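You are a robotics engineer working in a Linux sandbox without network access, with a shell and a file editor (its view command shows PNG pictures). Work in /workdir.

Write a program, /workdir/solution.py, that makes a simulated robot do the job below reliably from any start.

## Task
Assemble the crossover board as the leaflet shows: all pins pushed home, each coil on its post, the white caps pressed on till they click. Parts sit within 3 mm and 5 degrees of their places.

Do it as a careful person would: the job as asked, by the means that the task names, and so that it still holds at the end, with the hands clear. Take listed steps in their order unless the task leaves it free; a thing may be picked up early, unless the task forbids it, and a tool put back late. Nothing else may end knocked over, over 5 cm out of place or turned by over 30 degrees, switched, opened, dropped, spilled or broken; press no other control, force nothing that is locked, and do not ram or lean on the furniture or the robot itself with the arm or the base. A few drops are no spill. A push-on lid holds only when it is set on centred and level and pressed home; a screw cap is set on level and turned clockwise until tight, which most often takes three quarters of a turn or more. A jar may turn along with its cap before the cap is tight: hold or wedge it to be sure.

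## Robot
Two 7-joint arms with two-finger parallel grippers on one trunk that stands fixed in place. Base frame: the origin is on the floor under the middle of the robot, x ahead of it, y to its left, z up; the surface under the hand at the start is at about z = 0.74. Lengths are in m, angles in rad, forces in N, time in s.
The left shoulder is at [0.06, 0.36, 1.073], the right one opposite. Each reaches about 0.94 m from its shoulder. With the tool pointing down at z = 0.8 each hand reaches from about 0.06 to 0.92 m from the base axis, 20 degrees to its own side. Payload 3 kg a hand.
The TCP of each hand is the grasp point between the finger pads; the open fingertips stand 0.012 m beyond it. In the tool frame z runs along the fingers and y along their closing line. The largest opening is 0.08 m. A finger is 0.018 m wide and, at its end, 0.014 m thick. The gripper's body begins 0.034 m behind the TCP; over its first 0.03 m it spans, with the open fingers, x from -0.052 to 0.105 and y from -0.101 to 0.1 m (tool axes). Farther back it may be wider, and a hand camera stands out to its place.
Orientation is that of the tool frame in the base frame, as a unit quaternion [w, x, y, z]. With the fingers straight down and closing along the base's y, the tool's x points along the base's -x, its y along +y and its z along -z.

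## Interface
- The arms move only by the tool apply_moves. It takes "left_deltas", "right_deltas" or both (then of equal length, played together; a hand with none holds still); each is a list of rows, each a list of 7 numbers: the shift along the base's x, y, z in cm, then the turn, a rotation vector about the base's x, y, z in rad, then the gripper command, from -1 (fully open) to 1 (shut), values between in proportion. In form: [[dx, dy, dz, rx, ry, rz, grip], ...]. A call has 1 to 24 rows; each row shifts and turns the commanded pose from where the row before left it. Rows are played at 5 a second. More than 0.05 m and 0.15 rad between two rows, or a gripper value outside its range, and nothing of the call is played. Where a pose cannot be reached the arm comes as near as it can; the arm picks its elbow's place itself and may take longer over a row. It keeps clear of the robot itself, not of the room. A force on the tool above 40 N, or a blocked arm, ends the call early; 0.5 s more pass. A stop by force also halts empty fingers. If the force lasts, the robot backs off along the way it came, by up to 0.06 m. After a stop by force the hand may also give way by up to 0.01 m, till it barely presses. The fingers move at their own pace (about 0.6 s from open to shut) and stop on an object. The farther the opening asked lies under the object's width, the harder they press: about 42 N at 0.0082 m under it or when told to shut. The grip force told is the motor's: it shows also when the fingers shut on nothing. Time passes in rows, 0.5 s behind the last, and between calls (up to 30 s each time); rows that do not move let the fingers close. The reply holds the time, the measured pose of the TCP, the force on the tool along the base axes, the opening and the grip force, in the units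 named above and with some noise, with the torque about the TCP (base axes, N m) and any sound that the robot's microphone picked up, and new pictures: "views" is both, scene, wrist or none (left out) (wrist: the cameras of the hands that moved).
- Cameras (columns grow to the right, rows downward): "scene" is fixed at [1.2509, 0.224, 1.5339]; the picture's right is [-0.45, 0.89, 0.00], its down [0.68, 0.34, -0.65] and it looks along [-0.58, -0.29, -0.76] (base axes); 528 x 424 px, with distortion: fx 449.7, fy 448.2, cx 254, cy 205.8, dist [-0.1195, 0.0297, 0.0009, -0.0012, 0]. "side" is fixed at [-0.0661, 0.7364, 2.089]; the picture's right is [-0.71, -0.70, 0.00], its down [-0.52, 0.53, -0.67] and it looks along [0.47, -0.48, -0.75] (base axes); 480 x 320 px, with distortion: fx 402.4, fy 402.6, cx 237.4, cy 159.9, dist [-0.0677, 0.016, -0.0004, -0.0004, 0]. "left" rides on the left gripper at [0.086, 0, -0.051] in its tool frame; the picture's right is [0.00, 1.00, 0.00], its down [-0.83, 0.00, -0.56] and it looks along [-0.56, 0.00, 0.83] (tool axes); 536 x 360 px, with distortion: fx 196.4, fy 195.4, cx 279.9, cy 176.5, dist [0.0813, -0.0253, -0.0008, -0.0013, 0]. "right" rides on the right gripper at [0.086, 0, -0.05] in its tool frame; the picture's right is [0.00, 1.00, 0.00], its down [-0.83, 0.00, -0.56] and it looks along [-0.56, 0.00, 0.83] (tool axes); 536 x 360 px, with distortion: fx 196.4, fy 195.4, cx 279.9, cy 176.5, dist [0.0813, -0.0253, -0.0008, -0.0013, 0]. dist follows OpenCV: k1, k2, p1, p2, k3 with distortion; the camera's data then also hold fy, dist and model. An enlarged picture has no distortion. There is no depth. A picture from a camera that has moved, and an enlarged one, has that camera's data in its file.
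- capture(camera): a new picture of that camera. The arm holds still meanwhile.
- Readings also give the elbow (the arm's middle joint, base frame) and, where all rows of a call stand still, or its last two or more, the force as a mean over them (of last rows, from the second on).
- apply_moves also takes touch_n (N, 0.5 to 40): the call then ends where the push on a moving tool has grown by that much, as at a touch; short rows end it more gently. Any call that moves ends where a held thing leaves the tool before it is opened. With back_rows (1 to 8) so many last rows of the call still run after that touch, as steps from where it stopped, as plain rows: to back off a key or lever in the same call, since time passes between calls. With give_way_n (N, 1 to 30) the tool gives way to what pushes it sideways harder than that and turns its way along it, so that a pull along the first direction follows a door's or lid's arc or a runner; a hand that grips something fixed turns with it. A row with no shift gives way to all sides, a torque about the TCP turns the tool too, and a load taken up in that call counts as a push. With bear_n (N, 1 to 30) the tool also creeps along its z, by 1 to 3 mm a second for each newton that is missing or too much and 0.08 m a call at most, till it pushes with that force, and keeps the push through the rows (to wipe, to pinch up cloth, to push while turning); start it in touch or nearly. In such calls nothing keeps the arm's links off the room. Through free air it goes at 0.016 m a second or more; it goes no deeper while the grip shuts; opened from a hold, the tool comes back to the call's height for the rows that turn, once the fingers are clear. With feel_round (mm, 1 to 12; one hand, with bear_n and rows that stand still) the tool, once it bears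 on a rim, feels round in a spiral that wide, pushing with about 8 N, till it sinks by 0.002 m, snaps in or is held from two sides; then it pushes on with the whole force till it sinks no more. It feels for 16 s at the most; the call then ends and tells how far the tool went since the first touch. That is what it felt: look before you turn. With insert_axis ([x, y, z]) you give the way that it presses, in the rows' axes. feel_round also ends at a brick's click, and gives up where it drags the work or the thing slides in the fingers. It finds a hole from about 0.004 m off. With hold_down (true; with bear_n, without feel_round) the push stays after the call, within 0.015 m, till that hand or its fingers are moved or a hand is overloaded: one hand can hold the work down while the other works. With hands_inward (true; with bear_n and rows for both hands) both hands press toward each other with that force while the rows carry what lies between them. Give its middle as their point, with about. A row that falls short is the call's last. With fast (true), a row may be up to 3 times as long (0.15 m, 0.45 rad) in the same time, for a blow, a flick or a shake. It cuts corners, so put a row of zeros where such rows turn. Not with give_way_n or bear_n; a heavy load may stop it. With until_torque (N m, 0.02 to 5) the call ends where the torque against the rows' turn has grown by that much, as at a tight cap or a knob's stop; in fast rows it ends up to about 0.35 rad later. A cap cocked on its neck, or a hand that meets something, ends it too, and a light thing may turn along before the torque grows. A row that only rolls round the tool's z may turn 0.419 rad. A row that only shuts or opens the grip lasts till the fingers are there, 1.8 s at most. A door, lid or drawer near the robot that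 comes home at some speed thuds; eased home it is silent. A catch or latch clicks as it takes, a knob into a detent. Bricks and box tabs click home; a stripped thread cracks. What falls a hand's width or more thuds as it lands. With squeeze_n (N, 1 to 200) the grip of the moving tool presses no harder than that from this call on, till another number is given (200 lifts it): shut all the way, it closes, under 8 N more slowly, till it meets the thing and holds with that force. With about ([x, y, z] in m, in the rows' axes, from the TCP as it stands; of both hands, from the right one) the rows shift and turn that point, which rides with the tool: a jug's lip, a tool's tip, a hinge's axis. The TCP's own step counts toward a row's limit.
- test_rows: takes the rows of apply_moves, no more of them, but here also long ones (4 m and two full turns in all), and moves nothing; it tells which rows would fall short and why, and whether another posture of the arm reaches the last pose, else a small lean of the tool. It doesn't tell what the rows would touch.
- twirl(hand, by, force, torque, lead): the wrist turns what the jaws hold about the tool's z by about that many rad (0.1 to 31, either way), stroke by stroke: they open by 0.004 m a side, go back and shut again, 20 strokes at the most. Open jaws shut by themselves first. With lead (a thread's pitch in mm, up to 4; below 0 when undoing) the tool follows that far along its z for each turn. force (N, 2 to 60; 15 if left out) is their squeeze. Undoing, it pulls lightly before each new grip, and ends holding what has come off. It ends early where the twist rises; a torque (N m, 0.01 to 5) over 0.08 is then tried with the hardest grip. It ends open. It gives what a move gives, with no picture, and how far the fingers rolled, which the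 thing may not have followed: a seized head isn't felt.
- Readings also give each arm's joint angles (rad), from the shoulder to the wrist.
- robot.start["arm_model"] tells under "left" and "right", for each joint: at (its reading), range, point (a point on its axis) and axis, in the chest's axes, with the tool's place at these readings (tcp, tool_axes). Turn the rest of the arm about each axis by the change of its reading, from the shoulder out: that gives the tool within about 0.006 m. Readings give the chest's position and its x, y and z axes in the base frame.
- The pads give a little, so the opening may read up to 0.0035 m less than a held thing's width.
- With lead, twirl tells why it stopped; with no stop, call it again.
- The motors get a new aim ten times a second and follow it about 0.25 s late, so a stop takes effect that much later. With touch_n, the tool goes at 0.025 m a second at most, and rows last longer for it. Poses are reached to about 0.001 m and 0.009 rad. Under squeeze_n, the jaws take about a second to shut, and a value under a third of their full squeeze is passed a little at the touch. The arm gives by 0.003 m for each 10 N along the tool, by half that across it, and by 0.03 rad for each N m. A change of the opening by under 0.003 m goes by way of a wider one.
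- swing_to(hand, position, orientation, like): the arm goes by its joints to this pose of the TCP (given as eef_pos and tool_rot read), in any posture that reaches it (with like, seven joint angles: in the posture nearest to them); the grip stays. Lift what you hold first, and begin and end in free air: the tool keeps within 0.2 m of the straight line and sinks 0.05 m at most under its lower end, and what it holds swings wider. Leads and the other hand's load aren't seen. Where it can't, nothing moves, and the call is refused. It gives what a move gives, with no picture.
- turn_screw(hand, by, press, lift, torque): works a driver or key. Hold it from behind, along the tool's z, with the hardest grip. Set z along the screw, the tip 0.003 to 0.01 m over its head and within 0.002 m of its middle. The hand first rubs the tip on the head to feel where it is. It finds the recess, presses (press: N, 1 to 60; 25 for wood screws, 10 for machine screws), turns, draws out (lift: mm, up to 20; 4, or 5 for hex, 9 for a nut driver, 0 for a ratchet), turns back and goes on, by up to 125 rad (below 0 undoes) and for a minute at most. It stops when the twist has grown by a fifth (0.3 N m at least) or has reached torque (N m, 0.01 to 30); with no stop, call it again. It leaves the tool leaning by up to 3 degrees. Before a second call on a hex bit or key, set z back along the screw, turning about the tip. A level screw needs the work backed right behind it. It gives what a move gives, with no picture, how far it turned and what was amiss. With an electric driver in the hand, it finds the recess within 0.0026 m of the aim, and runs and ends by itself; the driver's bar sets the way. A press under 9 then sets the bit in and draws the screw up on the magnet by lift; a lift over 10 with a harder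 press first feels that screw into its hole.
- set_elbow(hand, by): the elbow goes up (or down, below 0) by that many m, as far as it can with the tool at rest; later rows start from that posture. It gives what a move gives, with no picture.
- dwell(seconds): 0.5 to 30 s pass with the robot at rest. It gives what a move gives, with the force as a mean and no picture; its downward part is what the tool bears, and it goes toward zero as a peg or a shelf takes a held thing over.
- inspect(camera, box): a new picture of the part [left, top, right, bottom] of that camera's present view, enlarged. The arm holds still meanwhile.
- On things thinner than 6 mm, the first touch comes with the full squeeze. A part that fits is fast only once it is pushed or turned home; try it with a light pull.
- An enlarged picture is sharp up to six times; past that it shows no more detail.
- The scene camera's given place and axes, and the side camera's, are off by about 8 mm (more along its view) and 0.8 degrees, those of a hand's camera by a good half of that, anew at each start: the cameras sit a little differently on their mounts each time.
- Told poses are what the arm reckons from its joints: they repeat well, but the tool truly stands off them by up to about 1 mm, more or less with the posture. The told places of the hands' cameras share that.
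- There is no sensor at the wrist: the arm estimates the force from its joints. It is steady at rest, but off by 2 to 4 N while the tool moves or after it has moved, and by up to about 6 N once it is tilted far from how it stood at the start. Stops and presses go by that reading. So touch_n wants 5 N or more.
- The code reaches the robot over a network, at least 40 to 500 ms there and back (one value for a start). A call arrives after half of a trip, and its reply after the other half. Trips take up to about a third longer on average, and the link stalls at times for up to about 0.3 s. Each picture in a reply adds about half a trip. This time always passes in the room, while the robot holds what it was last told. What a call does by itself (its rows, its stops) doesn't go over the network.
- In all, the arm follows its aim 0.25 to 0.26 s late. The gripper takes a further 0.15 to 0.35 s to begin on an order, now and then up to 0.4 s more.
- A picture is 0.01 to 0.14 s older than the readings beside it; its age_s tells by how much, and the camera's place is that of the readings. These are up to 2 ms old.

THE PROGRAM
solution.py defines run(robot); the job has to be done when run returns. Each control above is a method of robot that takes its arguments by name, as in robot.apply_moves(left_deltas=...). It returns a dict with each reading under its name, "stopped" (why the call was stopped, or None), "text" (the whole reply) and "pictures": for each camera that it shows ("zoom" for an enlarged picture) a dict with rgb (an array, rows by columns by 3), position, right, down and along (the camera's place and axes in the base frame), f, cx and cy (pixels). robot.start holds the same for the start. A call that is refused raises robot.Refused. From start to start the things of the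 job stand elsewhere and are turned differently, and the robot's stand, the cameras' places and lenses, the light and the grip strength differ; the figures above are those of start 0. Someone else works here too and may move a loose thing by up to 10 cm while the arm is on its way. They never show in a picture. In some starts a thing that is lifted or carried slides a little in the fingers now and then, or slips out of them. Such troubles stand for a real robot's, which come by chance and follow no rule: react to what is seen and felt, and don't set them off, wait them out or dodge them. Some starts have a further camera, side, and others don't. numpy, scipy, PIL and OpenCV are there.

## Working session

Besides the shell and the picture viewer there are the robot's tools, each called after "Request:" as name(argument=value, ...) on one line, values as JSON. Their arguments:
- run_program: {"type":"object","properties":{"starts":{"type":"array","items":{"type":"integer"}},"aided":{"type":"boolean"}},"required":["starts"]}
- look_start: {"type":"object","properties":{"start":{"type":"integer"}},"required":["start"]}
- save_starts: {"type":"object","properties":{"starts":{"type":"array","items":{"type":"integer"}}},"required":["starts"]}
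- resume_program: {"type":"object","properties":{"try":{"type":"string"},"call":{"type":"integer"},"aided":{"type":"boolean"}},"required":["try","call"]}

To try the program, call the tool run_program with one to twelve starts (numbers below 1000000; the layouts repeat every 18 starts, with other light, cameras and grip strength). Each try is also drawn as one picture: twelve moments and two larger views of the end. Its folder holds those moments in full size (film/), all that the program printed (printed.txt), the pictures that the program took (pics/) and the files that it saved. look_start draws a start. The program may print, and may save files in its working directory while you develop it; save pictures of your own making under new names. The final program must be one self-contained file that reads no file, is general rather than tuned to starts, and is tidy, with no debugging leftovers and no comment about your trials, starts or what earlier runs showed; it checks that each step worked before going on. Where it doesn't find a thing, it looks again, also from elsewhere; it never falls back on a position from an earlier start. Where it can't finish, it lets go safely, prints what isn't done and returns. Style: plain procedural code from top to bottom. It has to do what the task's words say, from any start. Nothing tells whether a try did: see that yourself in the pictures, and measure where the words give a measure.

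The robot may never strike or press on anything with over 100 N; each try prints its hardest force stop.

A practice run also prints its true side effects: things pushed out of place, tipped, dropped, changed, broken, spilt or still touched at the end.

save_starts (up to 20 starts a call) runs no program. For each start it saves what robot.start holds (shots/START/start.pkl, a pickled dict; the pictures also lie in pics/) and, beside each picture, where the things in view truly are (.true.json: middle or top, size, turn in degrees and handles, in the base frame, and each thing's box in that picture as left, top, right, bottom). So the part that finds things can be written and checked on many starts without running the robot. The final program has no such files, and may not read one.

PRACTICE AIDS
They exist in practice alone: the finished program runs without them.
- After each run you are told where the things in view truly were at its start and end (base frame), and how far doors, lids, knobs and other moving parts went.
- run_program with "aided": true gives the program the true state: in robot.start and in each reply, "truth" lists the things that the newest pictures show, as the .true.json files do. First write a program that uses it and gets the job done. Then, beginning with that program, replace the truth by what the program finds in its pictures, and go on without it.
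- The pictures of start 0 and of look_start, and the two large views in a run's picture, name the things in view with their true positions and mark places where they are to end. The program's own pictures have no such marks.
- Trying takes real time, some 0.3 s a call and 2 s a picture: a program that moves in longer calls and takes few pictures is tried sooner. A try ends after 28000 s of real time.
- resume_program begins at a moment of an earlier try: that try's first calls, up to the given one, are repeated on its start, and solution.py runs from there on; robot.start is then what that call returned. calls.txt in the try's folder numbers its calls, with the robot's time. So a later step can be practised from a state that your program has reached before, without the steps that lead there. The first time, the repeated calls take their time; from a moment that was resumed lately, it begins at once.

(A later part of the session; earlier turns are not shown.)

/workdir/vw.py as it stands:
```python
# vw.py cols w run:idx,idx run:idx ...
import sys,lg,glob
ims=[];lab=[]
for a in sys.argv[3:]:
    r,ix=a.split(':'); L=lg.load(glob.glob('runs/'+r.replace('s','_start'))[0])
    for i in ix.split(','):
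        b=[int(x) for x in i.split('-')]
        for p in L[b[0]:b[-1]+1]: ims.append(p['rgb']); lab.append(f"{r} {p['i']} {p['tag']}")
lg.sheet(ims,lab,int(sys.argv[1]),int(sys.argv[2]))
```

Request:
run_program(starts=[232,233,234,235,236,237,238,239,240,241,242,243], aided=true)

```text
start 232: the program ran to its end; ended at 1351 s after 923 calls; force stops 0; side effects: none; picture: runs/018_start232/film.png
truly, at the start (base frame, m): large coil middle [0.859, 0.2, 0.751], turned -94.0 degrees; small coil middle [0.723, 0.343, 0.751], turned -62.0 degrees; medium coil middle [0.713, 0.193, 0.751], turned -91.0 degrees; white resistor middle [0.648, -0.264, 0.76], turned -95.0 degrees; green resistor middle [0.691, -0.344, 0.76], turned -95.0 degrees; white resistor middle [0.641, -0.339, 0.76], turned -95.0 degrees; red capacitor middle [0.797, -0.277, 0.768], turned -95.0 degrees; yellow capacitor middle [0.698, -0.268, 0.765], turned -95.0 degrees; blue capacitor middle [0.791, -0.352, 0.769], turned -95.0 degrees; yellow capacitor middle [0.741, -0.348, 0.765], turned -95.0 degrees; orange connector middle [0.748, -0.272, 0.761], turned -95.0 degrees; coil cap middle [0.56, 0.212, 0.746], turned -121.0 degrees; coil cap middle [0.607, 0.258, 0.746], turned -85.0 degrees; coil cap middle [0.619, 0.302, 0.746], turned -129.0 degrees; crossover board middle [0.745, -0.005, 0.764], turned -90.0 degrees; kitting block middle [0.719, -0.308, 0.748], turned -95.0 degrees
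truly, at the end (base frame, m): large coil middle [0.791, 0.085, 0.764], turned -109.0 degrees; small coil middle [0.792, -0.006, 0.764], turned -81.0 degrees; medium coil middle [0.792, -0.095, 0.764], turned -76.0 degrees; white resistor middle [0.737, -0.095, 0.758], turned -90.0 degrees; green resistor middle [0.737, -0.005, 0.758], turned -90.0 degrees; white resistor middle [0.737, 0.085, 0.757], turned -90.0 degrees; red capacitor middle [0.691, 0.093, 0.766], turned 90.0 degrees; yellow capacitor middle [0.691, 0.04, 0.762], turned -90.0 degrees; blue capacitor middle [0.691, -0.002, 0.767], turned -90.0 degrees; yellow capacitor middle [0.691, -0.046, 0.762], turned -90.0 degrees; orange connector middle [0.691, -0.101, 0.759], turned -90.0 degrees; coil cap middle [0.792, -0.095, 0.782], turned -121.0 degrees; coil cap middle [0.792, -0.005, 0.782], turned 61.0 degrees; coil cap middle [0.792, 0.085, 0.782], turned -155.0 degrees; kitting block middle [0.718, -0.308, 0.748], turned -95.0 degrees

start 233: the program ran to its end; ended at 1227 s after 804 calls; force stops 0; side effects: none; picture: runs/018_start233/film.png
truly, at the start (base frame, m): large coil middle [0.869, 0.187, 0.751], turned -84.0 degrees; small coil middle [0.734, 0.349, 0.751], turned -96.0 degrees; medium coil middle [0.776, 0.206, 0.751], turned -84.0 degrees; white resistor middle [0.605, -0.314, 0.76], turned -66.0 degrees; green resistor middle [0.681, -0.363, 0.76], turned -66.0 degrees; white resistor middle [0.635, -0.383, 0.76], turned -66.0 degrees; red capacitor middle [0.743, -0.254, 0.768], turned -66.0 degrees; yellow capacitor middle [0.651, -0.294, 0.765], turned -66.0 degrees; blue capacitor middle [0.773, -0.323, 0.769], turned -66.0 degrees;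 yellow capacitor middle [0.727, -0.343, 0.765], turned -66.0 degrees; orange connector middle [0.697, -0.274, 0.761], turned -66.0 degrees; coil cap middle [0.706, 0.222, 0.746], turned -94.0 degrees; coil cap middle [0.559, 0.264, 0.746], turned -71.0 degrees; coil cap middle [0.551, 0.326, 0.746], turned -90.0 degrees; crossover board middle [0.745, -0.005, 0.764], turned -90.0 degrees; kitting block middle [0.689, -0.318, 0.748], turned -66.0 degrees
truly, at the end (base frame, m): large coil middle [0.792, 0.085, 0.764], turned -115.0 degrees; small coil middle [0.792, -0.006, 0.764], turned -110.0 degrees; medium coil middle [0.791, -0.095, 0.764], turned -107.0 degrees; white resistor middle [0.737, 0.085, 0.758], turned -90.0 degrees; green resistor middle [0.737, -0.005, 0.758], turned -90.0 degrees; white resistor middle [0.737, -0.095, 0.758], turned -90.0 degrees; red capacitor middle [0.691, 0.093, 0.765], turned -90.0 degrees; yellow capacitor middle [0.691, 0.041, 0.762], turned -90.0 degrees; blue capacitor middle [0.691, -0.002, 0.766], turned 90.0 degrees; yellow capacitor middle [0.691, -0.046, 0.762], turned -90.0 degrees; orange connector middle [0.691, -0.101, 0.759], turned -90.0 degrees; coil cap middle [0.792, 0.085, 0.782], turned -141.0 degrees; coil cap middle [0.792, -0.005, 0.782], turned -72.0 degrees; coil cap middle [0.792, -0.095, 0.782], turned -129.0 degrees; kitting block middle [0.689, -0.319, 0.748], turned -66.0 degrees

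start 234: the program ran to its end; ended at 1165 s after 840 calls; force stops 0; side effects: none; picture: runs/018_start234/film.png
truly, at the start (base frame, m): large coil middle [0.831, 0.256, 0.751], turned -77.0 degrees; small coil middle [0.746, 0.33, 0.751], turned -83.0 degrees; medium coil middle [0.741, 0.218, 0.751], turned -68.0 degrees; white resistor middle [0.721, -0.272, 0.76], turned -92.0 degrees; green resistor middle [0.768, -0.35, 0.76], turned -92.0 degrees; white resistor middle [0.718, -0.348, 0.76], turned -92.0 degrees; red capacitor middle [0.871, -0.278, 0.768], turned -92.0 degrees; yellow capacitor middle [0.771, -0.274, 0.765], turned -92.0 degrees; blue capacitor middle [0.868, -0.354, 0.769], turned -92.0 degrees; yellow capacitor middle [0.818, -0.352, 0.765], turned -92.0 degrees; orange connector middle [0.821, -0.276, 0.761], turned -92.0 degrees; coil cap middle [0.587, 0.205, 0.746], turned -94.0 degrees; coil cap middle [0.632, 0.242, 0.746], turned -91.0 degrees; coil cap middle [0.623, 0.294, 0.746], turned -69.0 degrees; kitting block middle [0.795, -0.313, 0.748], turned -92.0 degrees; crossover board middle [0.745, -0.005, 0.764], turned -90.0 degrees
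truly, at the end (base frame, m): large coil middle [0.791, 0.086, 0.764], turned -159.0 degrees; small coil middle [0.791, -0.004, 0.764], turned -70.0 degrees; medium coil middle [0.792, -0.095, 0.764], turned 128.0 degrees; white resistor middle [0.737, -0.095, 0.758], turned -90.0 degrees; green resistor middle [0.737, -0.005, 0.758], turned -90.0 degrees; white resistor middle [0.736, 0.085, 0.758], turned -90.0 degrees; red capacitor middle [0.69, 0.093, 0.766], turned -90.0 degrees; yellow capacitor middle [0.691, 0.041, 0.762], turned -90.0 degrees; blue capacitor middle [0.691, -0.002, 0.767], turned -90.0 degrees; yellow capacitor middle [0.691, -0.046, 0.762], turned -90.0 degrees; orange connector middle [0.691, -0.101, 0.759], turned -90.0 degrees; coil cap middle [0.792, -0.095, 0.782], turned -79.0 degrees; coil cap middle [0.791, 0.085, 0.782], turned -105.0 degrees; coil cap middle [0.792, -0.005, 0.782], turned -36.0 degrees; kitting block middle [0.796, -0.313, 0.748], turned -92.0 degrees

start 235: the program ran to its end; ended at 1417 s after 908 calls; force stops 0; side effects: none; picture: runs/018_start235/film.png
truly, at the start (base frame, m): large coil middle [0.88, 0.195, 0.751], turned -99.0 degrees; small coil middle [0.837, 0.28, 0.751], turned -68.0 degrees; medium coil middle [0.744, 0.221, 0.751], turned -120.0 degrees; white resistor middle [0.644, -0.275, 0.76], turned -82.0 degrees; green resistor middle [0.705, -0.343, 0.76], turned -82.0 degrees; white resistor middle [0.655, -0.35, 0.76], turned -82.0 degrees; red capacitor middle [0.793, -0.253, 0.768], turned -82.0 degrees; yellow capacitor middle [0.694, -0.268, 0.765], turned -82.0 degrees; blue capacitor middle [0.804, -0.329, 0.769], turned -82.0 degrees; yellow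 capacitor middle [0.754, -0.336, 0.765], turned -82.0 degrees; orange connector middle [0.743, -0.261, 0.761], turned -82.0 degrees; coil cap middle [0.599, 0.123, 0.746], turned -68.0 degrees; coil cap middle [0.751, 0.327, 0.746], turned -71.0 degrees; coil cap middle [0.596, 0.212, 0.746], turned -88.0 degrees; kitting block middle [0.724, -0.302, 0.748], turned -82.0 degrees; crossover board middle [0.745, -0.005, 0.764], turned -90.0 degrees
truly, at the end (base frame, m): large coil middle [0.791, 0.085, 0.764], turned -135.0 degrees; small coil middle [0.792, -0.005, 0.764], turned -52.0 degrees; medium coil middle [0.792, -0.095, 0.764], turned -37.0 degrees; white resistor middle [0.736, 0.085, 0.758], turned -90.0 degrees; green resistor middle [0.737, -0.005, 0.757], turned -90.0 degrees; white resistor middle [0.737, -0.095, 0.758], turned -90.0 degrees; red capacitor middle [0.69, 0.093, 0.766], turned -90.0 degrees; yellow capacitor middle [0.69, 0.041, 0.762], turned -90.0 degrees; blue capacitor middle [0.69, -0.002, 0.767], turned 90.0 degrees; yellow capacitor middle [0.691, -0.046, 0.762], turned -90.0 degrees; orange connector middle [0.691, -0.101, 0.759], turned -90.0 degrees; coil cap middle [0.792, -0.005, 0.782], turned -68.0 degrees; coil cap middle [0.791, 0.085, 0.782], turned -85.0 degrees; coil cap middle [0.792, -0.095, 0.782], turned -86.0 degrees; kitting block middle [0.724, -0.302, 0.748], turned -82.0 degrees

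start 236: the program ran to its end; ended at 1396 s after 1102 calls; force stops 0; side effects: none; picture: runs/018_start236/film.png
truly, at the start (base frame, m): large coil middle [0.837, 0.192, 0.751], turned -92.0 degrees; small coil middle [0.789, 0.291, 0.751], turned -83.0 degrees; medium coil middle [0.716, 0.201, 0.751], turned -81.0 degrees; white resistor middle [0.617, -0.243, 0.76], turned -112.0 degrees; green resistor middle [0.634, -0.332, 0.76], turned -112.0 degrees; white resistor middle [0.588, -0.313, 0.76], turned -112.0 degrees; red capacitor middle [0.756, -0.299, 0.768], turned -112.0 degrees; yellow capacitor middle [0.663, -0.261, 0.765], turned -112.0 degrees; blue capacitor middle [0.727, -0.369, 0.769], turned -112.0 degrees; yellow capacitor middle [0.681, -0.351, 0.765], turned -112.0 degrees; orange connector middle [0.709, -0.28, 0.761], turned -112.0 degrees; coil cap middle [0.557, 0.204, 0.746], turned -98.0 degrees; coil cap middle [0.61, 0.227, 0.746], turned -111.0 degrees; coil cap middle [0.658, 0.215, 0.746], turned -124.0 degrees; kitting block middle [0.672, -0.306, 0.748], turned -112.0 degrees; crossover board middle [0.745, -0.005, 0.764], turned -90.0 degrees
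truly, at the end (base frame, m): large coil middle [0.791, 0.085, 0.764], turned -107.0 degrees; small coil middle [0.791, -0.005, 0.764], turned -127.0 degrees; medium coil middle [0.791, -0.095, 0.764], turned 129.0 degrees; white resistor middle [0.736, -0.096, 0.757], turned -90.0 degrees; green resistor middle [0.736, -0.006, 0.758], turned -90.0 degrees; white resistor middle [0.736, 0.085, 0.758], turned -90.0 degrees; red capacitor middle [0.69, 0.093, 0.766], turned -90.0 degrees; yellow capacitor middle [0.69, 0.041, 0.762], turned 90.0 degrees; blue capacitor middle [0.69, -0.002, 0.767], turned -90.0 degrees; yellow capacitor middle [0.69, -0.046, 0.762], turned -90.0 degrees; orange connector middle [0.69, -0.101, 0.759], turned -90.0 degrees; coil cap middle [0.791, -0.095, 0.782], turned -83.0 degrees; coil cap middle [0.791, -0.005, 0.782], turned 89.0 degrees; coil cap middle [0.791, 0.085, 0.782], turned -138.0 degrees; kitting block middle [0.679, -0.307, 0.748], turned -111.0 degrees

start 237: the program ran to its end; ended at 1033 s after 796 calls; force stops 0; side effects: none; picture: runs/018_start237/film.png
truly, at the start (base frame, m): large coil middle [0.812, 0.211, 0.751], turned -79.0 degrees; small coil middle [0.707, 0.192, 0.751], turned -54.0 degrees; medium coil middle [0.602, 0.15, 0.751], turned -108.0 degrees; white resistor middle [0.652, -0.219, 0.76], turned -127.0 degrees; green resistor middle [0.646, -0.309, 0.76], turned -127.0 degrees; white resistor middle [0.606, -0.279, 0.76], turned -127.0 degrees; red capacitor middle [0.771, -0.309, 0.768], turned -127.0 degrees; yellow capacitor middle [0.692, -0.249, 0.765], turned -127.0 degrees; blue capacitor middle [0.725, -0.37, 0.769], turned -127.0 degrees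; yellow capacitor middle [0.686, -0.34, 0.765], turned -127.0 degrees; orange connector middle [0.731, -0.279, 0.761], turned -127.0 degrees; coil cap middle [0.724, 0.247, 0.746], turned -61.0 degrees; coil cap middle [0.582, 0.249, 0.746], turned -109.0 degrees; coil cap middle [0.634, 0.273, 0.746], turned -83.0 degrees; kitting block middle [0.689, -0.294, 0.748], turned -127.0 degrees; crossover board middle [0.745, -0.005, 0.764], turned -90.0 degrees
truly, at the end (base frame, m): large coil middle [0.791, 0.085, 0.764], turned -93.0 degrees; small coil middle [0.792, -0.005, 0.764], turned -39.0 degrees; medium coil middle [0.792, -0.095, 0.764], turned -17.0 degrees; white resistor middle [0.737, -0.095, 0.758], turned -90.0 degrees; green resistor middle [0.737, -0.005, 0.758], turned -90.0 degrees; white resistor middle [0.737, 0.085, 0.758], turned -90.0 degrees; red capacitor middle [0.691, 0.093, 0.766], turned -90.0 degrees; yellow capacitor middle [0.691, -0.046, 0.762], turned 90.0 degrees; blue capacitor middle [0.691, -0.002, 0.767], turned -90.0 degrees; yellow capacitor middle [0.691, 0.04, 0.762], turned -90.0 degrees; orange connector middle [0.691, -0.101, 0.758], turned -90.0 degrees; coil cap middle [0.792, 0.085, 0.782], turned -75.0 degrees; coil cap middle [0.792, -0.095, 0.782], turned -110.0 degrees; coil cap middle [0.751, 0.058, 0.759], turned -83.0 degrees; kitting block middle [0.689, -0.294, 0.748], turned -127.0 degrees
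FAILED cap on the small coil there is no way to grip the cap where it is

start 238: the program ran to its end; ended at 1534 s after 979 calls; force stops 0; side effects: none; picture: runs/018_start238/film.png
truly, at the start (base frame, m): large coil middle [0.824, 0.218, 0.751], turned -118.0 degrees; small coil middle [0.804, 0.323, 0.751], turned -80.0 degrees; medium coil middle [0.59, 0.119, 0.751], turned -120.0 degrees; white resistor middle [0.686, -0.285, 0.76], turned -74.0 degrees; green resistor middle [0.755, -0.344, 0.76], turned -74.0 degrees; white resistor middle [0.707, -0.358, 0.76], turned -74.0 degrees; red capacitor middle [0.83, -0.243, 0.768], turned -74.0 degrees; yellow capacitor middle [0.734, -0.271, 0.765], turned -74.0 degrees; blue capacitor middle [0.851, -0.317, 0.769], turned -74.0 degrees; yellow capacitor middle [0.803, -0.33, 0.765], turned -74.0 degrees; orange connector middle [0.782, -0.257, 0.761], turned -74.0 degrees; coil cap middle [0.743, 0.246, 0.746], turned -53.0 degrees; coil cap middle [0.674, 0.251, 0.746], turned -60.0 degrees; coil cap middle [0.691, 0.19, 0.746], turned -60.0 degrees; kitting block middle [0.768, -0.301, 0.748], turned -74.0 degrees; crossover board middle [0.745, -0.005, 0.764], turned -90.0 degrees
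truly, at the end (base frame, m): large coil middle [0.792, 0.085, 0.764], turned -133.0 degrees; small coil middle [0.791, -0.005, 0.764], turned -80.0 degrees; medium coil middle [0.791, -0.096, 0.764], turned -105.0 degrees; white resistor middle [0.737, 0.085, 0.757], turned -90.0 degrees; green resistor middle [0.737, -0.005, 0.757], turned -90.0 degrees; white resistor middle [0.736, -0.095, 0.758], turned -90.0 degrees; red capacitor middle [0.691, 0.093, 0.765], turned -90.0 degrees; yellow capacitor middle [0.691, 0.04, 0.762], turned -90.0 degrees; blue capacitor middle [0.69, -0.003, 0.767], turned 90.0 degrees; yellow capacitor middle [0.691, -0.046, 0.762], turned -90.0 degrees; orange connector middle [0.691, -0.101, 0.759], turned -90.0 degrees; coil cap middle [0.792, 0.085, 0.782], turned -70.0 degrees; coil cap middle [0.791, -0.095, 0.782], turned -45.0 degrees; coil cap middle [0.792, -0.005, 0.782], turned -158.0 degrees; kitting block middle [0.769, -0.3, 0.748], turned -74.0 degrees

start 239: the program ran to its end; ended at 1645 s after 959 calls; force stops 0; side effects: none; picture: runs/018_start239/film.png
truly, at the start (base frame, m): large coil middle [0.823, 0.217, 0.751], turned -122.0 degrees; small coil middle [0.771, 0.35, 0.751], turned -54.0 degrees; medium coil middle [0.696, 0.2, 0.751], turned -79.0 degrees; white resistor middle [0.722, -0.271, 0.76], turned -79.0 degrees; green resistor middle [0.786, -0.336, 0.76], turned -79.0 degrees; white resistor middle [0.737, -0.346, 0.76], turned -79.0 degrees; red capacitor middle [0.869, -0.241, 0.768], turned -79.0 degrees; yellow capacitor middle [0.771, -0.261, 0.765], turned -79.0 degrees; blue capacitor middle [0.884, -0.316, 0.769], turned -79.0 degrees; yellow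 capacitor middle [0.835, -0.326, 0.765], turned -79.0 degrees; orange connector middle [0.82, -0.251, 0.761], turned -79.0 degrees; coil cap middle [0.591, 0.146, 0.746], turned -97.0 degrees; coil cap middle [0.746, 0.287, 0.746], turned -117.0 degrees; coil cap middle [0.678, 0.363, 0.746], turned -113.0 degrees; crossover board middle [0.745, -0.005, 0.764], turned -90.0 degrees; kitting block middle [0.803, -0.294, 0.748], turned -79.0 degrees
truly, at the end (base frame, m): large coil middle [0.791, 0.086, 0.764], turned 164.0 degrees; small coil middle [0.791, -0.004, 0.764], turned -39.0 degrees; medium coil middle [0.792, -0.095, 0.764], turned 118.0 degrees; white resistor middle [0.737, 0.085, 0.758], turned 90.0 degrees; green resistor middle [0.737, -0.005, 0.758], turned -90.0 degrees; white resistor middle [0.737, -0.095, 0.758], turned -90.0 degrees; red capacitor middle [0.69, 0.093, 0.765], turned 90.0 degrees; yellow capacitor middle [0.691, 0.041, 0.762], turned -90.0 degrees; blue capacitor middle [0.691, -0.002, 0.767], turned -90.0 degrees; yellow capacitor middle [0.691, -0.046, 0.762], turned 90.0 degrees; orange connector middle [0.691, -0.101, 0.759], turned -90.0 degrees; coil cap middle [0.792, -0.095, 0.782], turned -83.0 degrees; coil cap middle [0.792, 0.085, 0.782], turned -145.0 degrees; coil cap middle [0.792, -0.005, 0.782], turned -112.0 degrees; kitting block middle [0.8, -0.294, 0.748], turned -79.0 degrees

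start 240: the program ran to its end; ended at 1241 s after 893 calls; force stops 0; side effects: none; picture: runs/018_start240/film.png
truly, at the start (base frame, m): large coil middle [0.877, 0.2, 0.751], turned -65.0 degrees; small coil middle [0.581, 0.182, 0.751], turned -90.0 degrees; medium coil middle [0.696, 0.185, 0.751], turned -107.0 degrees; white resistor middle [0.587, -0.233, 0.76], turned -96.0 degrees; green resistor middle [0.629, -0.314, 0.76], turned -96.0 degrees; white resistor middle [0.58, -0.309, 0.76], turned -96.0 degrees; red capacitor middle [0.736, -0.248, 0.768], turned -96.0 degrees; yellow capacitor middle [0.637, -0.238, 0.765], turned -96.0 degrees; blue capacitor middle [0.729, -0.324, 0.769], turned -96.0 degrees; yellow capacitor middle [0.679, -0.319, 0.765], turned -96.0 degrees; orange connector middle [0.686, -0.243, 0.761], turned -96.0 degrees; coil cap middle [0.607, 0.084, 0.746], turned -93.0 degrees; coil cap middle [0.682, 0.3, 0.746], turned -96.0 degrees; coil cap middle [0.769, 0.304, 0.746], turned -117.0 degrees; kitting block middle [0.658, -0.278, 0.748], turned -96.0 degrees; crossover board middle [0.745, -0.005, 0.764], turned -90.0 degrees
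truly, at the end (base frame, m): large coil middle [0.793, 0.085, 0.764], turned -95.0 degrees; small coil middle [0.792, -0.004, 0.764], turned -106.0 degrees; medium coil middle [0.792, -0.094, 0.764], turned -92.0 degrees; white resistor middle [0.737, -0.095, 0.758], turned -90.0 degrees; green resistor middle [0.737, -0.005, 0.758], turned -90.0 degrees; white resistor middle [0.737, 0.085, 0.758], turned 90.0 degrees; red capacitor middle [0.691, 0.093, 0.766], turned -90.0 degrees; yellow capacitor middle [0.691, 0.041, 0.762], turned -90.0 degrees; blue capacitor middle [0.691, -0.002, 0.766], turned -90.0 degrees; yellow capacitor middle [0.691, -0.046, 0.762], turned -90.0 degrees; orange connector middle [0.691, -0.101, 0.759], turned 90.0 degrees; coil cap middle [0.792, -0.095, 0.782], turned -115.0 degrees; coil cap middle [0.792, -0.005, 0.782], turned -96.0 degrees; coil cap middle [0.792, 0.085, 0.782], turned -94.0 degrees; kitting block middle [0.656, -0.278, 0.748], turned -95.0 degrees

start 241: the program ran to its end; ended at 1590 s after 955 calls; force stops 0; side effects: none; picture: runs/018_start241/film.png
truly, at the start (base frame, m): large coil middle [0.853, 0.192, 0.751], turned -104.0 degrees; small coil middle [0.773, 0.322, 0.751], turned -86.0 degrees; medium coil middle [0.685, 0.216, 0.751], turned -93.0 degrees; white resistor middle [0.71, -0.277, 0.76], turned -67.0 degrees; green resistor middle [0.786, -0.328, 0.76], turned -67.0 degrees; white resistor middle [0.74, -0.347, 0.76], turned -67.0 degrees; red capacitor middle [0.848, -0.219, 0.768], turned -67.0 degrees; yellow capacitor middle [0.756, -0.258, 0.765], turned -67.0 degrees; blue capacitor middle [0.878, -0.289, 0.769], turned -67.0 degrees; yellow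 capacitor middle [0.832, -0.308, 0.765], turned -67.0 degrees; orange connector middle [0.802, -0.238, 0.761], turned -67.0 degrees; coil cap middle [0.591, 0.09, 0.746], turned -86.0 degrees; coil cap middle [0.624, 0.237, 0.746], turned -79.0 degrees; coil cap middle [0.75, 0.177, 0.746], turned -64.0 degrees; kitting block middle [0.794, -0.283, 0.748], turned -67.0 degrees; crossover board middle [0.745, -0.005, 0.764], turned -90.0 degrees
truly, at the end (base frame, m): large coil middle [0.792, 0.085, 0.764], turned -118.0 degrees; small coil middle [0.791, -0.004, 0.764], turned -71.0 degrees; medium coil middle [0.791, -0.094, 0.764], turned 103.0 degrees; white resistor middle [0.736, 0.085, 0.758], turned -90.0 degrees; green resistor middle [0.737, -0.005, 0.758], turned -90.0 degrees; white resistor middle [0.737, -0.095, 0.758], turned -90.0 degrees; red capacitor middle [0.69, 0.093, 0.766], turned -90.0 degrees; yellow capacitor middle [0.69, 0.041, 0.762], turned -90.0 degrees; blue capacitor middle [0.691, -0.002, 0.767], turned -90.0 degrees; yellow capacitor middle [0.691, -0.047, 0.763], turned -90.0 degrees; orange connector middle [0.691, -0.101, 0.759], turned 90.0 degrees; coil cap middle [0.792, -0.005, 0.782], turned -84.0 degrees; coil cap middle [0.792, -0.095, 0.782], turned -25.0 degrees; coil cap middle [0.791, 0.085, 0.782], turned -78.0 degrees; kitting block middle [0.794, -0.283, 0.748], turned -67.0 degrees

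start 242: the program ran to its end; ended at 1310 s after 888 calls; force stops 0; side effects: none; picture: runs/018_start242/film.png
truly, at the start (base frame, m): large coil middle [0.857, 0.233, 0.751], turned -99.0 degrees; small coil middle [0.709, 0.315, 0.751], turned -92.0 degrees; medium coil middle [0.739, 0.23, 0.751], turned -98.0 degrees; white resistor middle [0.625, -0.241, 0.76], turned -95.0 degrees; green resistor middle [0.668, -0.321, 0.76], turned -95.0 degrees; white resistor middle [0.618, -0.316, 0.76], turned -95.0 degrees; red capacitor middle [0.774, -0.254, 0.768], turned -95.0 degrees; yellow capacitor middle [0.675, -0.245, 0.765], turned -95.0 degrees; blue capacitor middle [0.768, -0.329, 0.769], turned -95.0 degrees; yellow capacitor middle [0.718, -0.325, 0.765], turned -95.0 degrees; orange connector middle [0.725, -0.249, 0.761], turned -95.0 degrees; coil cap middle [0.631, 0.186, 0.746], turned -77.0 degrees; coil cap middle [0.598, 0.138, 0.746], turned -90.0 degrees; coil cap middle [0.639, 0.233, 0.746], turned -98.0 degrees; kitting block middle [0.696, -0.285, 0.748], turned -95.0 degrees; crossover board middle [0.745, -0.005, 0.764], turned -90.0 degrees
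truly, at the end (base frame, m): large coil middle [0.791, 0.085, 0.764], turned -125.0 degrees; small coil middle [0.791, -0.005, 0.764], turned -154.0 degrees; medium coil middle [0.792, -0.096, 0.764], turned 97.0 degrees; white resistor middle [0.737, -0.095, 0.758], turned -90.0 degrees; green resistor middle [0.737, -0.005, 0.758], turned -90.0 degrees; white resistor middle [0.736, 0.085, 0.758], turned -90.0 degrees; red capacitor middle [0.69, 0.093, 0.766], turned -90.0 degrees; yellow capacitor middle [0.691, 0.041, 0.762], turned -90.0 degrees; blue capacitor middle [0.691, -0.003, 0.767], turned -90.0 degrees; yellow capacitor middle [0.691, -0.046, 0.762], turned -90.0 degrees; orange connector middle [0.691, -0.101, 0.759], turned -90.0 degrees; coil cap middle [0.754, 0.11, 0.759], turned -89.0 degrees; coil cap middle [0.712, 0.0, 0.759], turned -90.0 degrees; coil cap middle [0.792, -0.005, 0.782], turned -99.0 degrees; kitting block middle [0.696, -0.285, 0.748], turned -95.0 degrees
FAILED cap on the medium coil no cap was found
FAILED cap on the large coil there is no way to grip the cap where it is

start 243: the program ran to its end; ended at 1205 s after 942 calls; force stops 0; side effects: none; picture: runs/018_start243/film.png
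truly, at the start (base frame, m): large coil middle [0.813, 0.271, 0.751], turned -94.0 degrees; small coil middle [0.794, 0.341, 0.751], turned -82.0 degrees; medium coil middle [0.702, 0.24, 0.751], turned -108.0 degrees; white resistor middle [0.616, -0.215, 0.76], turned -90.0 degrees; green resistor middle [0.666, -0.291, 0.76], turned -90.0 degrees; white resistor middle [0.616, -0.291, 0.76], turned -90.0 degrees; red capacitor middle [0.766, -0.215, 0.768], turned -90.0 degrees; yellow capacitor middle [0.666, -0.215, 0.765], turned -90.0 degrees; blue capacitor middle [0.766, -0.291, 0.769], turned -90.0 degrees; yellow capacitor middle [0.716, -0.291, 0.765], turned -90.0 degrees; orange connector middle [0.716, -0.215, 0.761], turned -90.0 degrees; coil cap middle [0.606, 0.222, 0.746], turned -121.0 degrees; coil cap middle [0.723, 0.308, 0.746], turned -66.0 degrees; coil cap middle [0.555, 0.272, 0.746], turned -68.0 degrees; crossover board middle [0.745, -0.005, 0.764], turned -90.0 degrees; kitting block middle [0.691, -0.253, 0.748], turned -90.0 degrees
truly, at the end (base frame, m): large coil middle [0.792, 0.085, 0.764], turned -105.0 degrees; small coil middle [0.791, -0.005, 0.764], turned -68.0 degrees; medium coil middle [0.792, -0.096, 0.764], turned 86.0 degrees; white resistor middle [0.737, -0.095, 0.758], turned -90.0 degrees; green resistor middle [0.737, -0.005, 0.758], turned -90.0 degrees; white resistor middle [0.737, 0.085, 0.758], turned -90.0 degrees; red capacitor middle [0.691, 0.093, 0.766], turned 90.0 degrees; yellow capacitor middle [0.691, 0.041, 0.762], turned -90.0 degrees; blue capacitor middle [0.691, -0.003, 0.767], turned -90.0 degrees; yellow capacitor middle [0.691, -0.046, 0.762], turned -90.0 degrees; orange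 connector middle [0.691, -0.101, 0.758], turned -90.0 degrees; coil cap middle [0.792, -0.005, 0.782], turned -121.0 degrees; coil cap middle [0.792, 0.085, 0.782], turned -82.0 degrees; coil cap middle [0.792, -0.095, 0.782], turned -53.0 degrees; kitting block middle [0.693, -0.253, 0.748], turned -90.0 degrees
```

```bash
cd /workdir && python3 sm.py 18 1100
```

```text
232 END 1349.8 14  | C3:DROP exam p35 0.89 z-0. stan-xr slid-8(q0.68) exam p41 0.92 z0. stan-yr exam p47 0.79 z1. seat-yr | C1:DROP exam p55 0.84 z-0. lyin-zr exam p61 0.96 z-0. stan-xr exam p67 0.79 z1. seat-yr | medium:felt-0.1 slid-3(q0.59) | small:DROP exam p79 0.89 z1. seat-yr | cap-small:DROP exam p94 0.99 z-1. lyin-xr exam p100 0.94 z-0. stan-xl slid4(q0.49) exam p106 1.00 z1. seat-yr | cap-large:DROP exam p114 0.98 z1. seat-yl
233 END 1227.1 14  | R1:slid-3(q0.83) | R2:slid-4(q0.9) | C2:DROP exam p29 0.91 z-0. lyin-xl exam p35 0.87 z-0. stan-xr exam p41 0.84 z1. seat-yr | J1:slid-3(q0.89) | C3:DROP exam p56 0.88 z0. lyin-xr exam p62 0.78 z0. stan-xr exam p68 0.78 z1. seat-yr | medium:DROP exam p79 0.95 z1. seat-yr | small:felt-1.7 | large:DROP exam p92 0.99 z1. seat-yl | cap-medium:DROP exam p100 1.00 z1. seat-yl
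234 END 1164.7 14  | C4:DROP exam p29 0.87 z1. seat-yr | C1:DROP exam p43 0.84 z-0.59 lyin-xr slid2(q0.68) exam p49 0.93 z-0. stan-xr exam p55 0.87 z1. seat-yr | medium:DROP exam p63 0.94 z1. seat-yr | small:LOST exam p71 0.91 z1. seat-yl | large:DROP exam p80 0.90 z0.77 seat-yl | cap-small:DROP exam p92 0.88 z-1. open-yl LOST exam p97 0.99 z-1. lyin-xr exam p103 0.98 z-0. stan-xl slid7(q0.43) exam p109 1.00 z1. seat-yr
235 END 1415.1 14  | R2:DROP exam p20 0.96 z0. lyin-zr exam p26 0.97 z0. stan-xr exam p32 0.99 z1. seat-yr | C4:DROP exam p46 0.82 z0. lyin-zr exam p52 0.92 z-0. stan-xr exam p58 0.94 z1. seat-yr | C3:DROP exam p69 0.87 z-1. lyin-yr exam p75 0.96 z-0. stan-yr exam p81 0.77 z1. seat-yr | C1:DROP exam p89 0.77 z0.99 seat-yr | medium:DROP exam p97 0.77 z0.92 seat-xl LOST exam p102 0.80 z0.93 seat-yl near q0.57 p105 felt-0.3 | small:felt-0.3 | large:LOST exam p115 0.87 z1. seat-yl
236 END 1396.3 14  | R3:DROP exam p23 0.97 z-0. stan-xr near q0.68 p26 slid8(q0.62) exam p32 0.96 z-0. stan-xr near q0.59 p35 exam p41 0.98 z-0. stan-xr near q0.67 p44 slid8(q0.58) slid1(q0.44) exam p50 0.94 z-0. stan-xr near q0.58 p53 exam p59 0.96 z-0. stan-xr near q0.62 p62 slid-26(q0.39) exam p65 0.92 z1. seat-yr | C2:DROP exam p73 0.92 z0. stan-xr exam p79 0.91 z1. seat-yr | C3:DROP exam p93 0.96 z0.01 stan-xr slid4(q1.0) exam p99 0.81 z1. seat-yr | small:DROP exam p114 0.94 z1. seat-yl | cap-small:DROP exam p130 0.95 z0. stan-xl near q0.67 p133 slid-12(q0.87) exam p136 0.99 z1. seat-yr
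237 END 1032.9 14  | R3:DROP exam p23 0.94 z-0. stan-xr exam p29 0.98 z1. seat-yr | C4:DROP exam p44 0.93 z-0. lyin-xr exam p50 0.95 z-0. stan-xr slid-3(q0.81) exam p56 0.87 z1. seat-yr | J1:DROP exam p64 0.92 z0. lyin-zr exam p70 0.90 z-0. stan-xr exam p76 0.98 z1. seat-yr | medium:felt-0.6 | small:DROP exam p94 0.90 z1. seat-yr | cap-small:DROP exam p109 0.87 z1. FAILED
238 END 1534.0 14  | R3:DROP exam p23 0.81 z0. lyin-zr exam p29 0.99 z0. stan-xr exam p35 0.98 z1. seat-yr | C4:DROP exam p46 0.96 z0. lyin-xr exam p52 0.97 z-0. stan-xr exam p58 0.91 z1. seat-yr | C3:DROP exam p69 0.93 z-0.2 lyin-xr exam p75 0.93 z-0. stan-xr exam p81 0.76 z1. seat-xr | cap-small:DROP exam p107 0.74 z-1. openTIGHT-yl exam p113 1.00 z-1. lyin-xl slid6(q0.32) exam p119 1.00 z0. stan-xr exam p125 1.00 z1. seat-xr | cap-large:DROP exam p133 0.90 z1. seat-xl
239 END 1645.2 14  | R1:DROP exam p17 0.98 z-0. lyin-xr exam p30 0.29 z-0. exam p34 0.29 z0. exam p37 0.98 z-0. stan-xr exam p43 0.97 z1. seat-yr | C2:DROP exam p57 0.97 z0. stan-xr exam p63 0.86 z1. seat-yr | C4:DROP exam p71 0.93 z-0. stan-xr exam p77 0.86 z1. seat-yr | C1:DROP exam p91 0.92 z0. lyin-xl exam p97 0.92 z-0. stan-xr exam p103 0.89 z1. seat-yr | medium:exam p113 0.96 z1. seat-yr | cap-large:DROP exam p135 0.96 z1. seat-yl
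240 END 1240.9 14  | R1:DROP exam p17 0.93 z-0. lyin-zr exam p23 0.89 z-0. stan-xr exam p29 0.88 z1. seat-yr | C4:DROP exam p46 0.99 z-0. stan-xr slid-6(q0.66) exam p52 0.93 z1. seat-yr | J1:DROP exam p60 0.95 z0. lyin-zr exam p66 0.92 z0. stan-xr slid-7(q0.52) exam p72 0.96 z1. seat-yr | C1:DROP exam p83 0.87 z-0. lyin-zr exam p89 0.94 z-0. stan-xr exam p95 0.74 z1. seat-yr | large:felt-0.7 | cap-medium:near q0.0 p113 exam p115 0.98 z1. seat-yr | cap-large:DROP exam p126 0.95 z1. seat-yl
241 END 1590.1 14  | R2:DROP exam p20 0.81 z1. seat-yr | C2:DROP exam p31 0.83 z1. seat-yr | J1:DROP exam p42 0.89 z-0. lyin-xr exam p48 0.95 z-0. stan-xr exam p54 0.97 z1. seat-yr | C3:DROP exam p62 0.85 z0. lyin-xr exam p68 0.96 z-0. stan-xr exam p74 0.80 z1. seat-yr felt6.4 felt5.8 | large:felt-0. | cap-medium:DROP exam p99 0.92 z-1. open-xr exam p105 0.96 z-1. lyin-xl slid0(q0.43) exam p111 1.00 z0. stan-xr slid-4(q0.69) exam p117 1.00 z1. seat-yr
242 END 1310.3 14  | C2:DROP exam p26 0.94 z-0. stan-xr exam p32 0.91 z1. seat-yr | small:DROP exam p56 0.94 z1. seat-yl | large:DROP exam p65 0.99 z1. seat-yl | cap-medium:DROP exam p74 0.51 z0.35 exam p86 0.33 z-0. exam p89 0.20 z0. exam p97 0.40 z0. exam p117 0.47 z0.91 exam p127 0.50 z1. exam p133 0.42 z0.51 exam p136 0.31 z-0.3 exam p149 0.25 z-0. FAILED | cap-large:DROP exam p159 0.92 z1. FAILED
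243 END 1203.4 14  | R2:DROP exam p20 0.96 z1. seat-yr | C2:DROP exam p31 0.99 z0. stan-yr exam p37 0.93 z1. seat-yr | C3:DROP exam p51 0.94 z-0. stan-yr slid6(q0.69) exam p64 0.87 z-0. stan-yr slid3(q1.0) exam p70 0.81 z1. seat-xr | C1:DROP exam p78 0.91 z-0. lyin-xl exam p84 0.94 z-0. stan-xr exam p90 0.91 z1. seat-yr | large:DROP exam p106 0.96 z0.97 seat-yl
```

```bash
cd /workdir && grep -v '^   \.' runs/018_start242/trace.txt | awk '/DROP cap on the medium/,/FAILED/' | grep -v "ends\|block" | cut -c1-200 | head -14; python3 vw.py 4 400 018s242:73-76,86-88,97-99,159-161 018s237:109-111
```

```text
[503] DROP cap on the medium coil [0.712 0.001 0.821]
[512] seen p73 cap 0.723 0.084 q0.64?; cap 0.669 0.096 q0.51?; cap 0.698 0.002 q0.42?; cap 0.725 -0.113 q0.38?; cap 0.676 0.041 q0.32?; cap 0.672 -0.093 q0.19?
[523] examined p74 cap [ 0.6908 -0.0048  0.7929] z [0.15 0.92 0.35] x [ 0.77  0.11 -0.63] q0.51 err=[-21.2  -4.8  33.9] true yaw -90.0 tilt 0
[563] examined p86 cap [ 0.701  -0.083   0.7952] z [-0.63  0.78 -0.  ] x [0.78 0.63 0.  ] q0.33 err=[-11.  -83.   36.2] true yaw -90.0 tilt 0
[573] examined p89 cap [ 0.6773 -0.1236  0.7436] z [-0. -1.  0.] x [ 1. -0.  0.] q0.20 err=[ -34.7 -123.6  -15.4] true yaw -90.0 tilt 0
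[578] seen p92 cap 0.631 0.185 q1.00; cap 0.638 0.233 q1.00; cap 0.726 0.089 q0.56?
[595] seen p96 cap 0.724 0.083 q0.58?; cap 0.670 0.097 q0.54?; cap 0.698 0.002 q0.41?; cap 0.727 -0.111 q0.36?; cap 0.677 0.041 q0.30?; cap 0.673 -0.086 q0.19?
[607] examined p97 cap [ 0.6913 -0.0044  0.7936] z [1.   0.05 0.  ] x [-0.05  1.    0.  ] q0.40 err=[-20.7  -4.4  34.6] true yaw -90.0 tilt 0
[667] seen p115 
[677] seen p116 cap 0.690 0.001 q0.66?; cap 0.662 -0.118 q0.52?; cap 0.674 0.040 q0.48?
[688] examined p117 cap [ 0.6934 -0.0006  0.783 ] z [-0.41 -0.02  0.91] x [0.85 0.34 0.39] q0.47 err=[-18.6  -0.6  24. ] true yaw -90.0 tilt 0
[716] seen p126 cap 0.723 -0.093 q0.67?; cap 0.768 0.069 q0.47?; cap 0.698 -0.007 q0.44?; cap 0.793 0.075 q0.24?
[731] examined p127 cap [ 0.6892 -0.004   0.7811] z [0. 0. 1.] x [-0.63  0.78  0.  ] q0.50 err=[-22.8  -4.   22.1] true yaw -90.0 tilt 0
[751] examined p133 cap [0.7884 0.0648 0.754 ] z [0.14 0.85 0.51] x [ 0.61  0.33 -0.72] q0.42 err=[76.4 64.8 -5. ] true yaw -90.0 tilt 0
```

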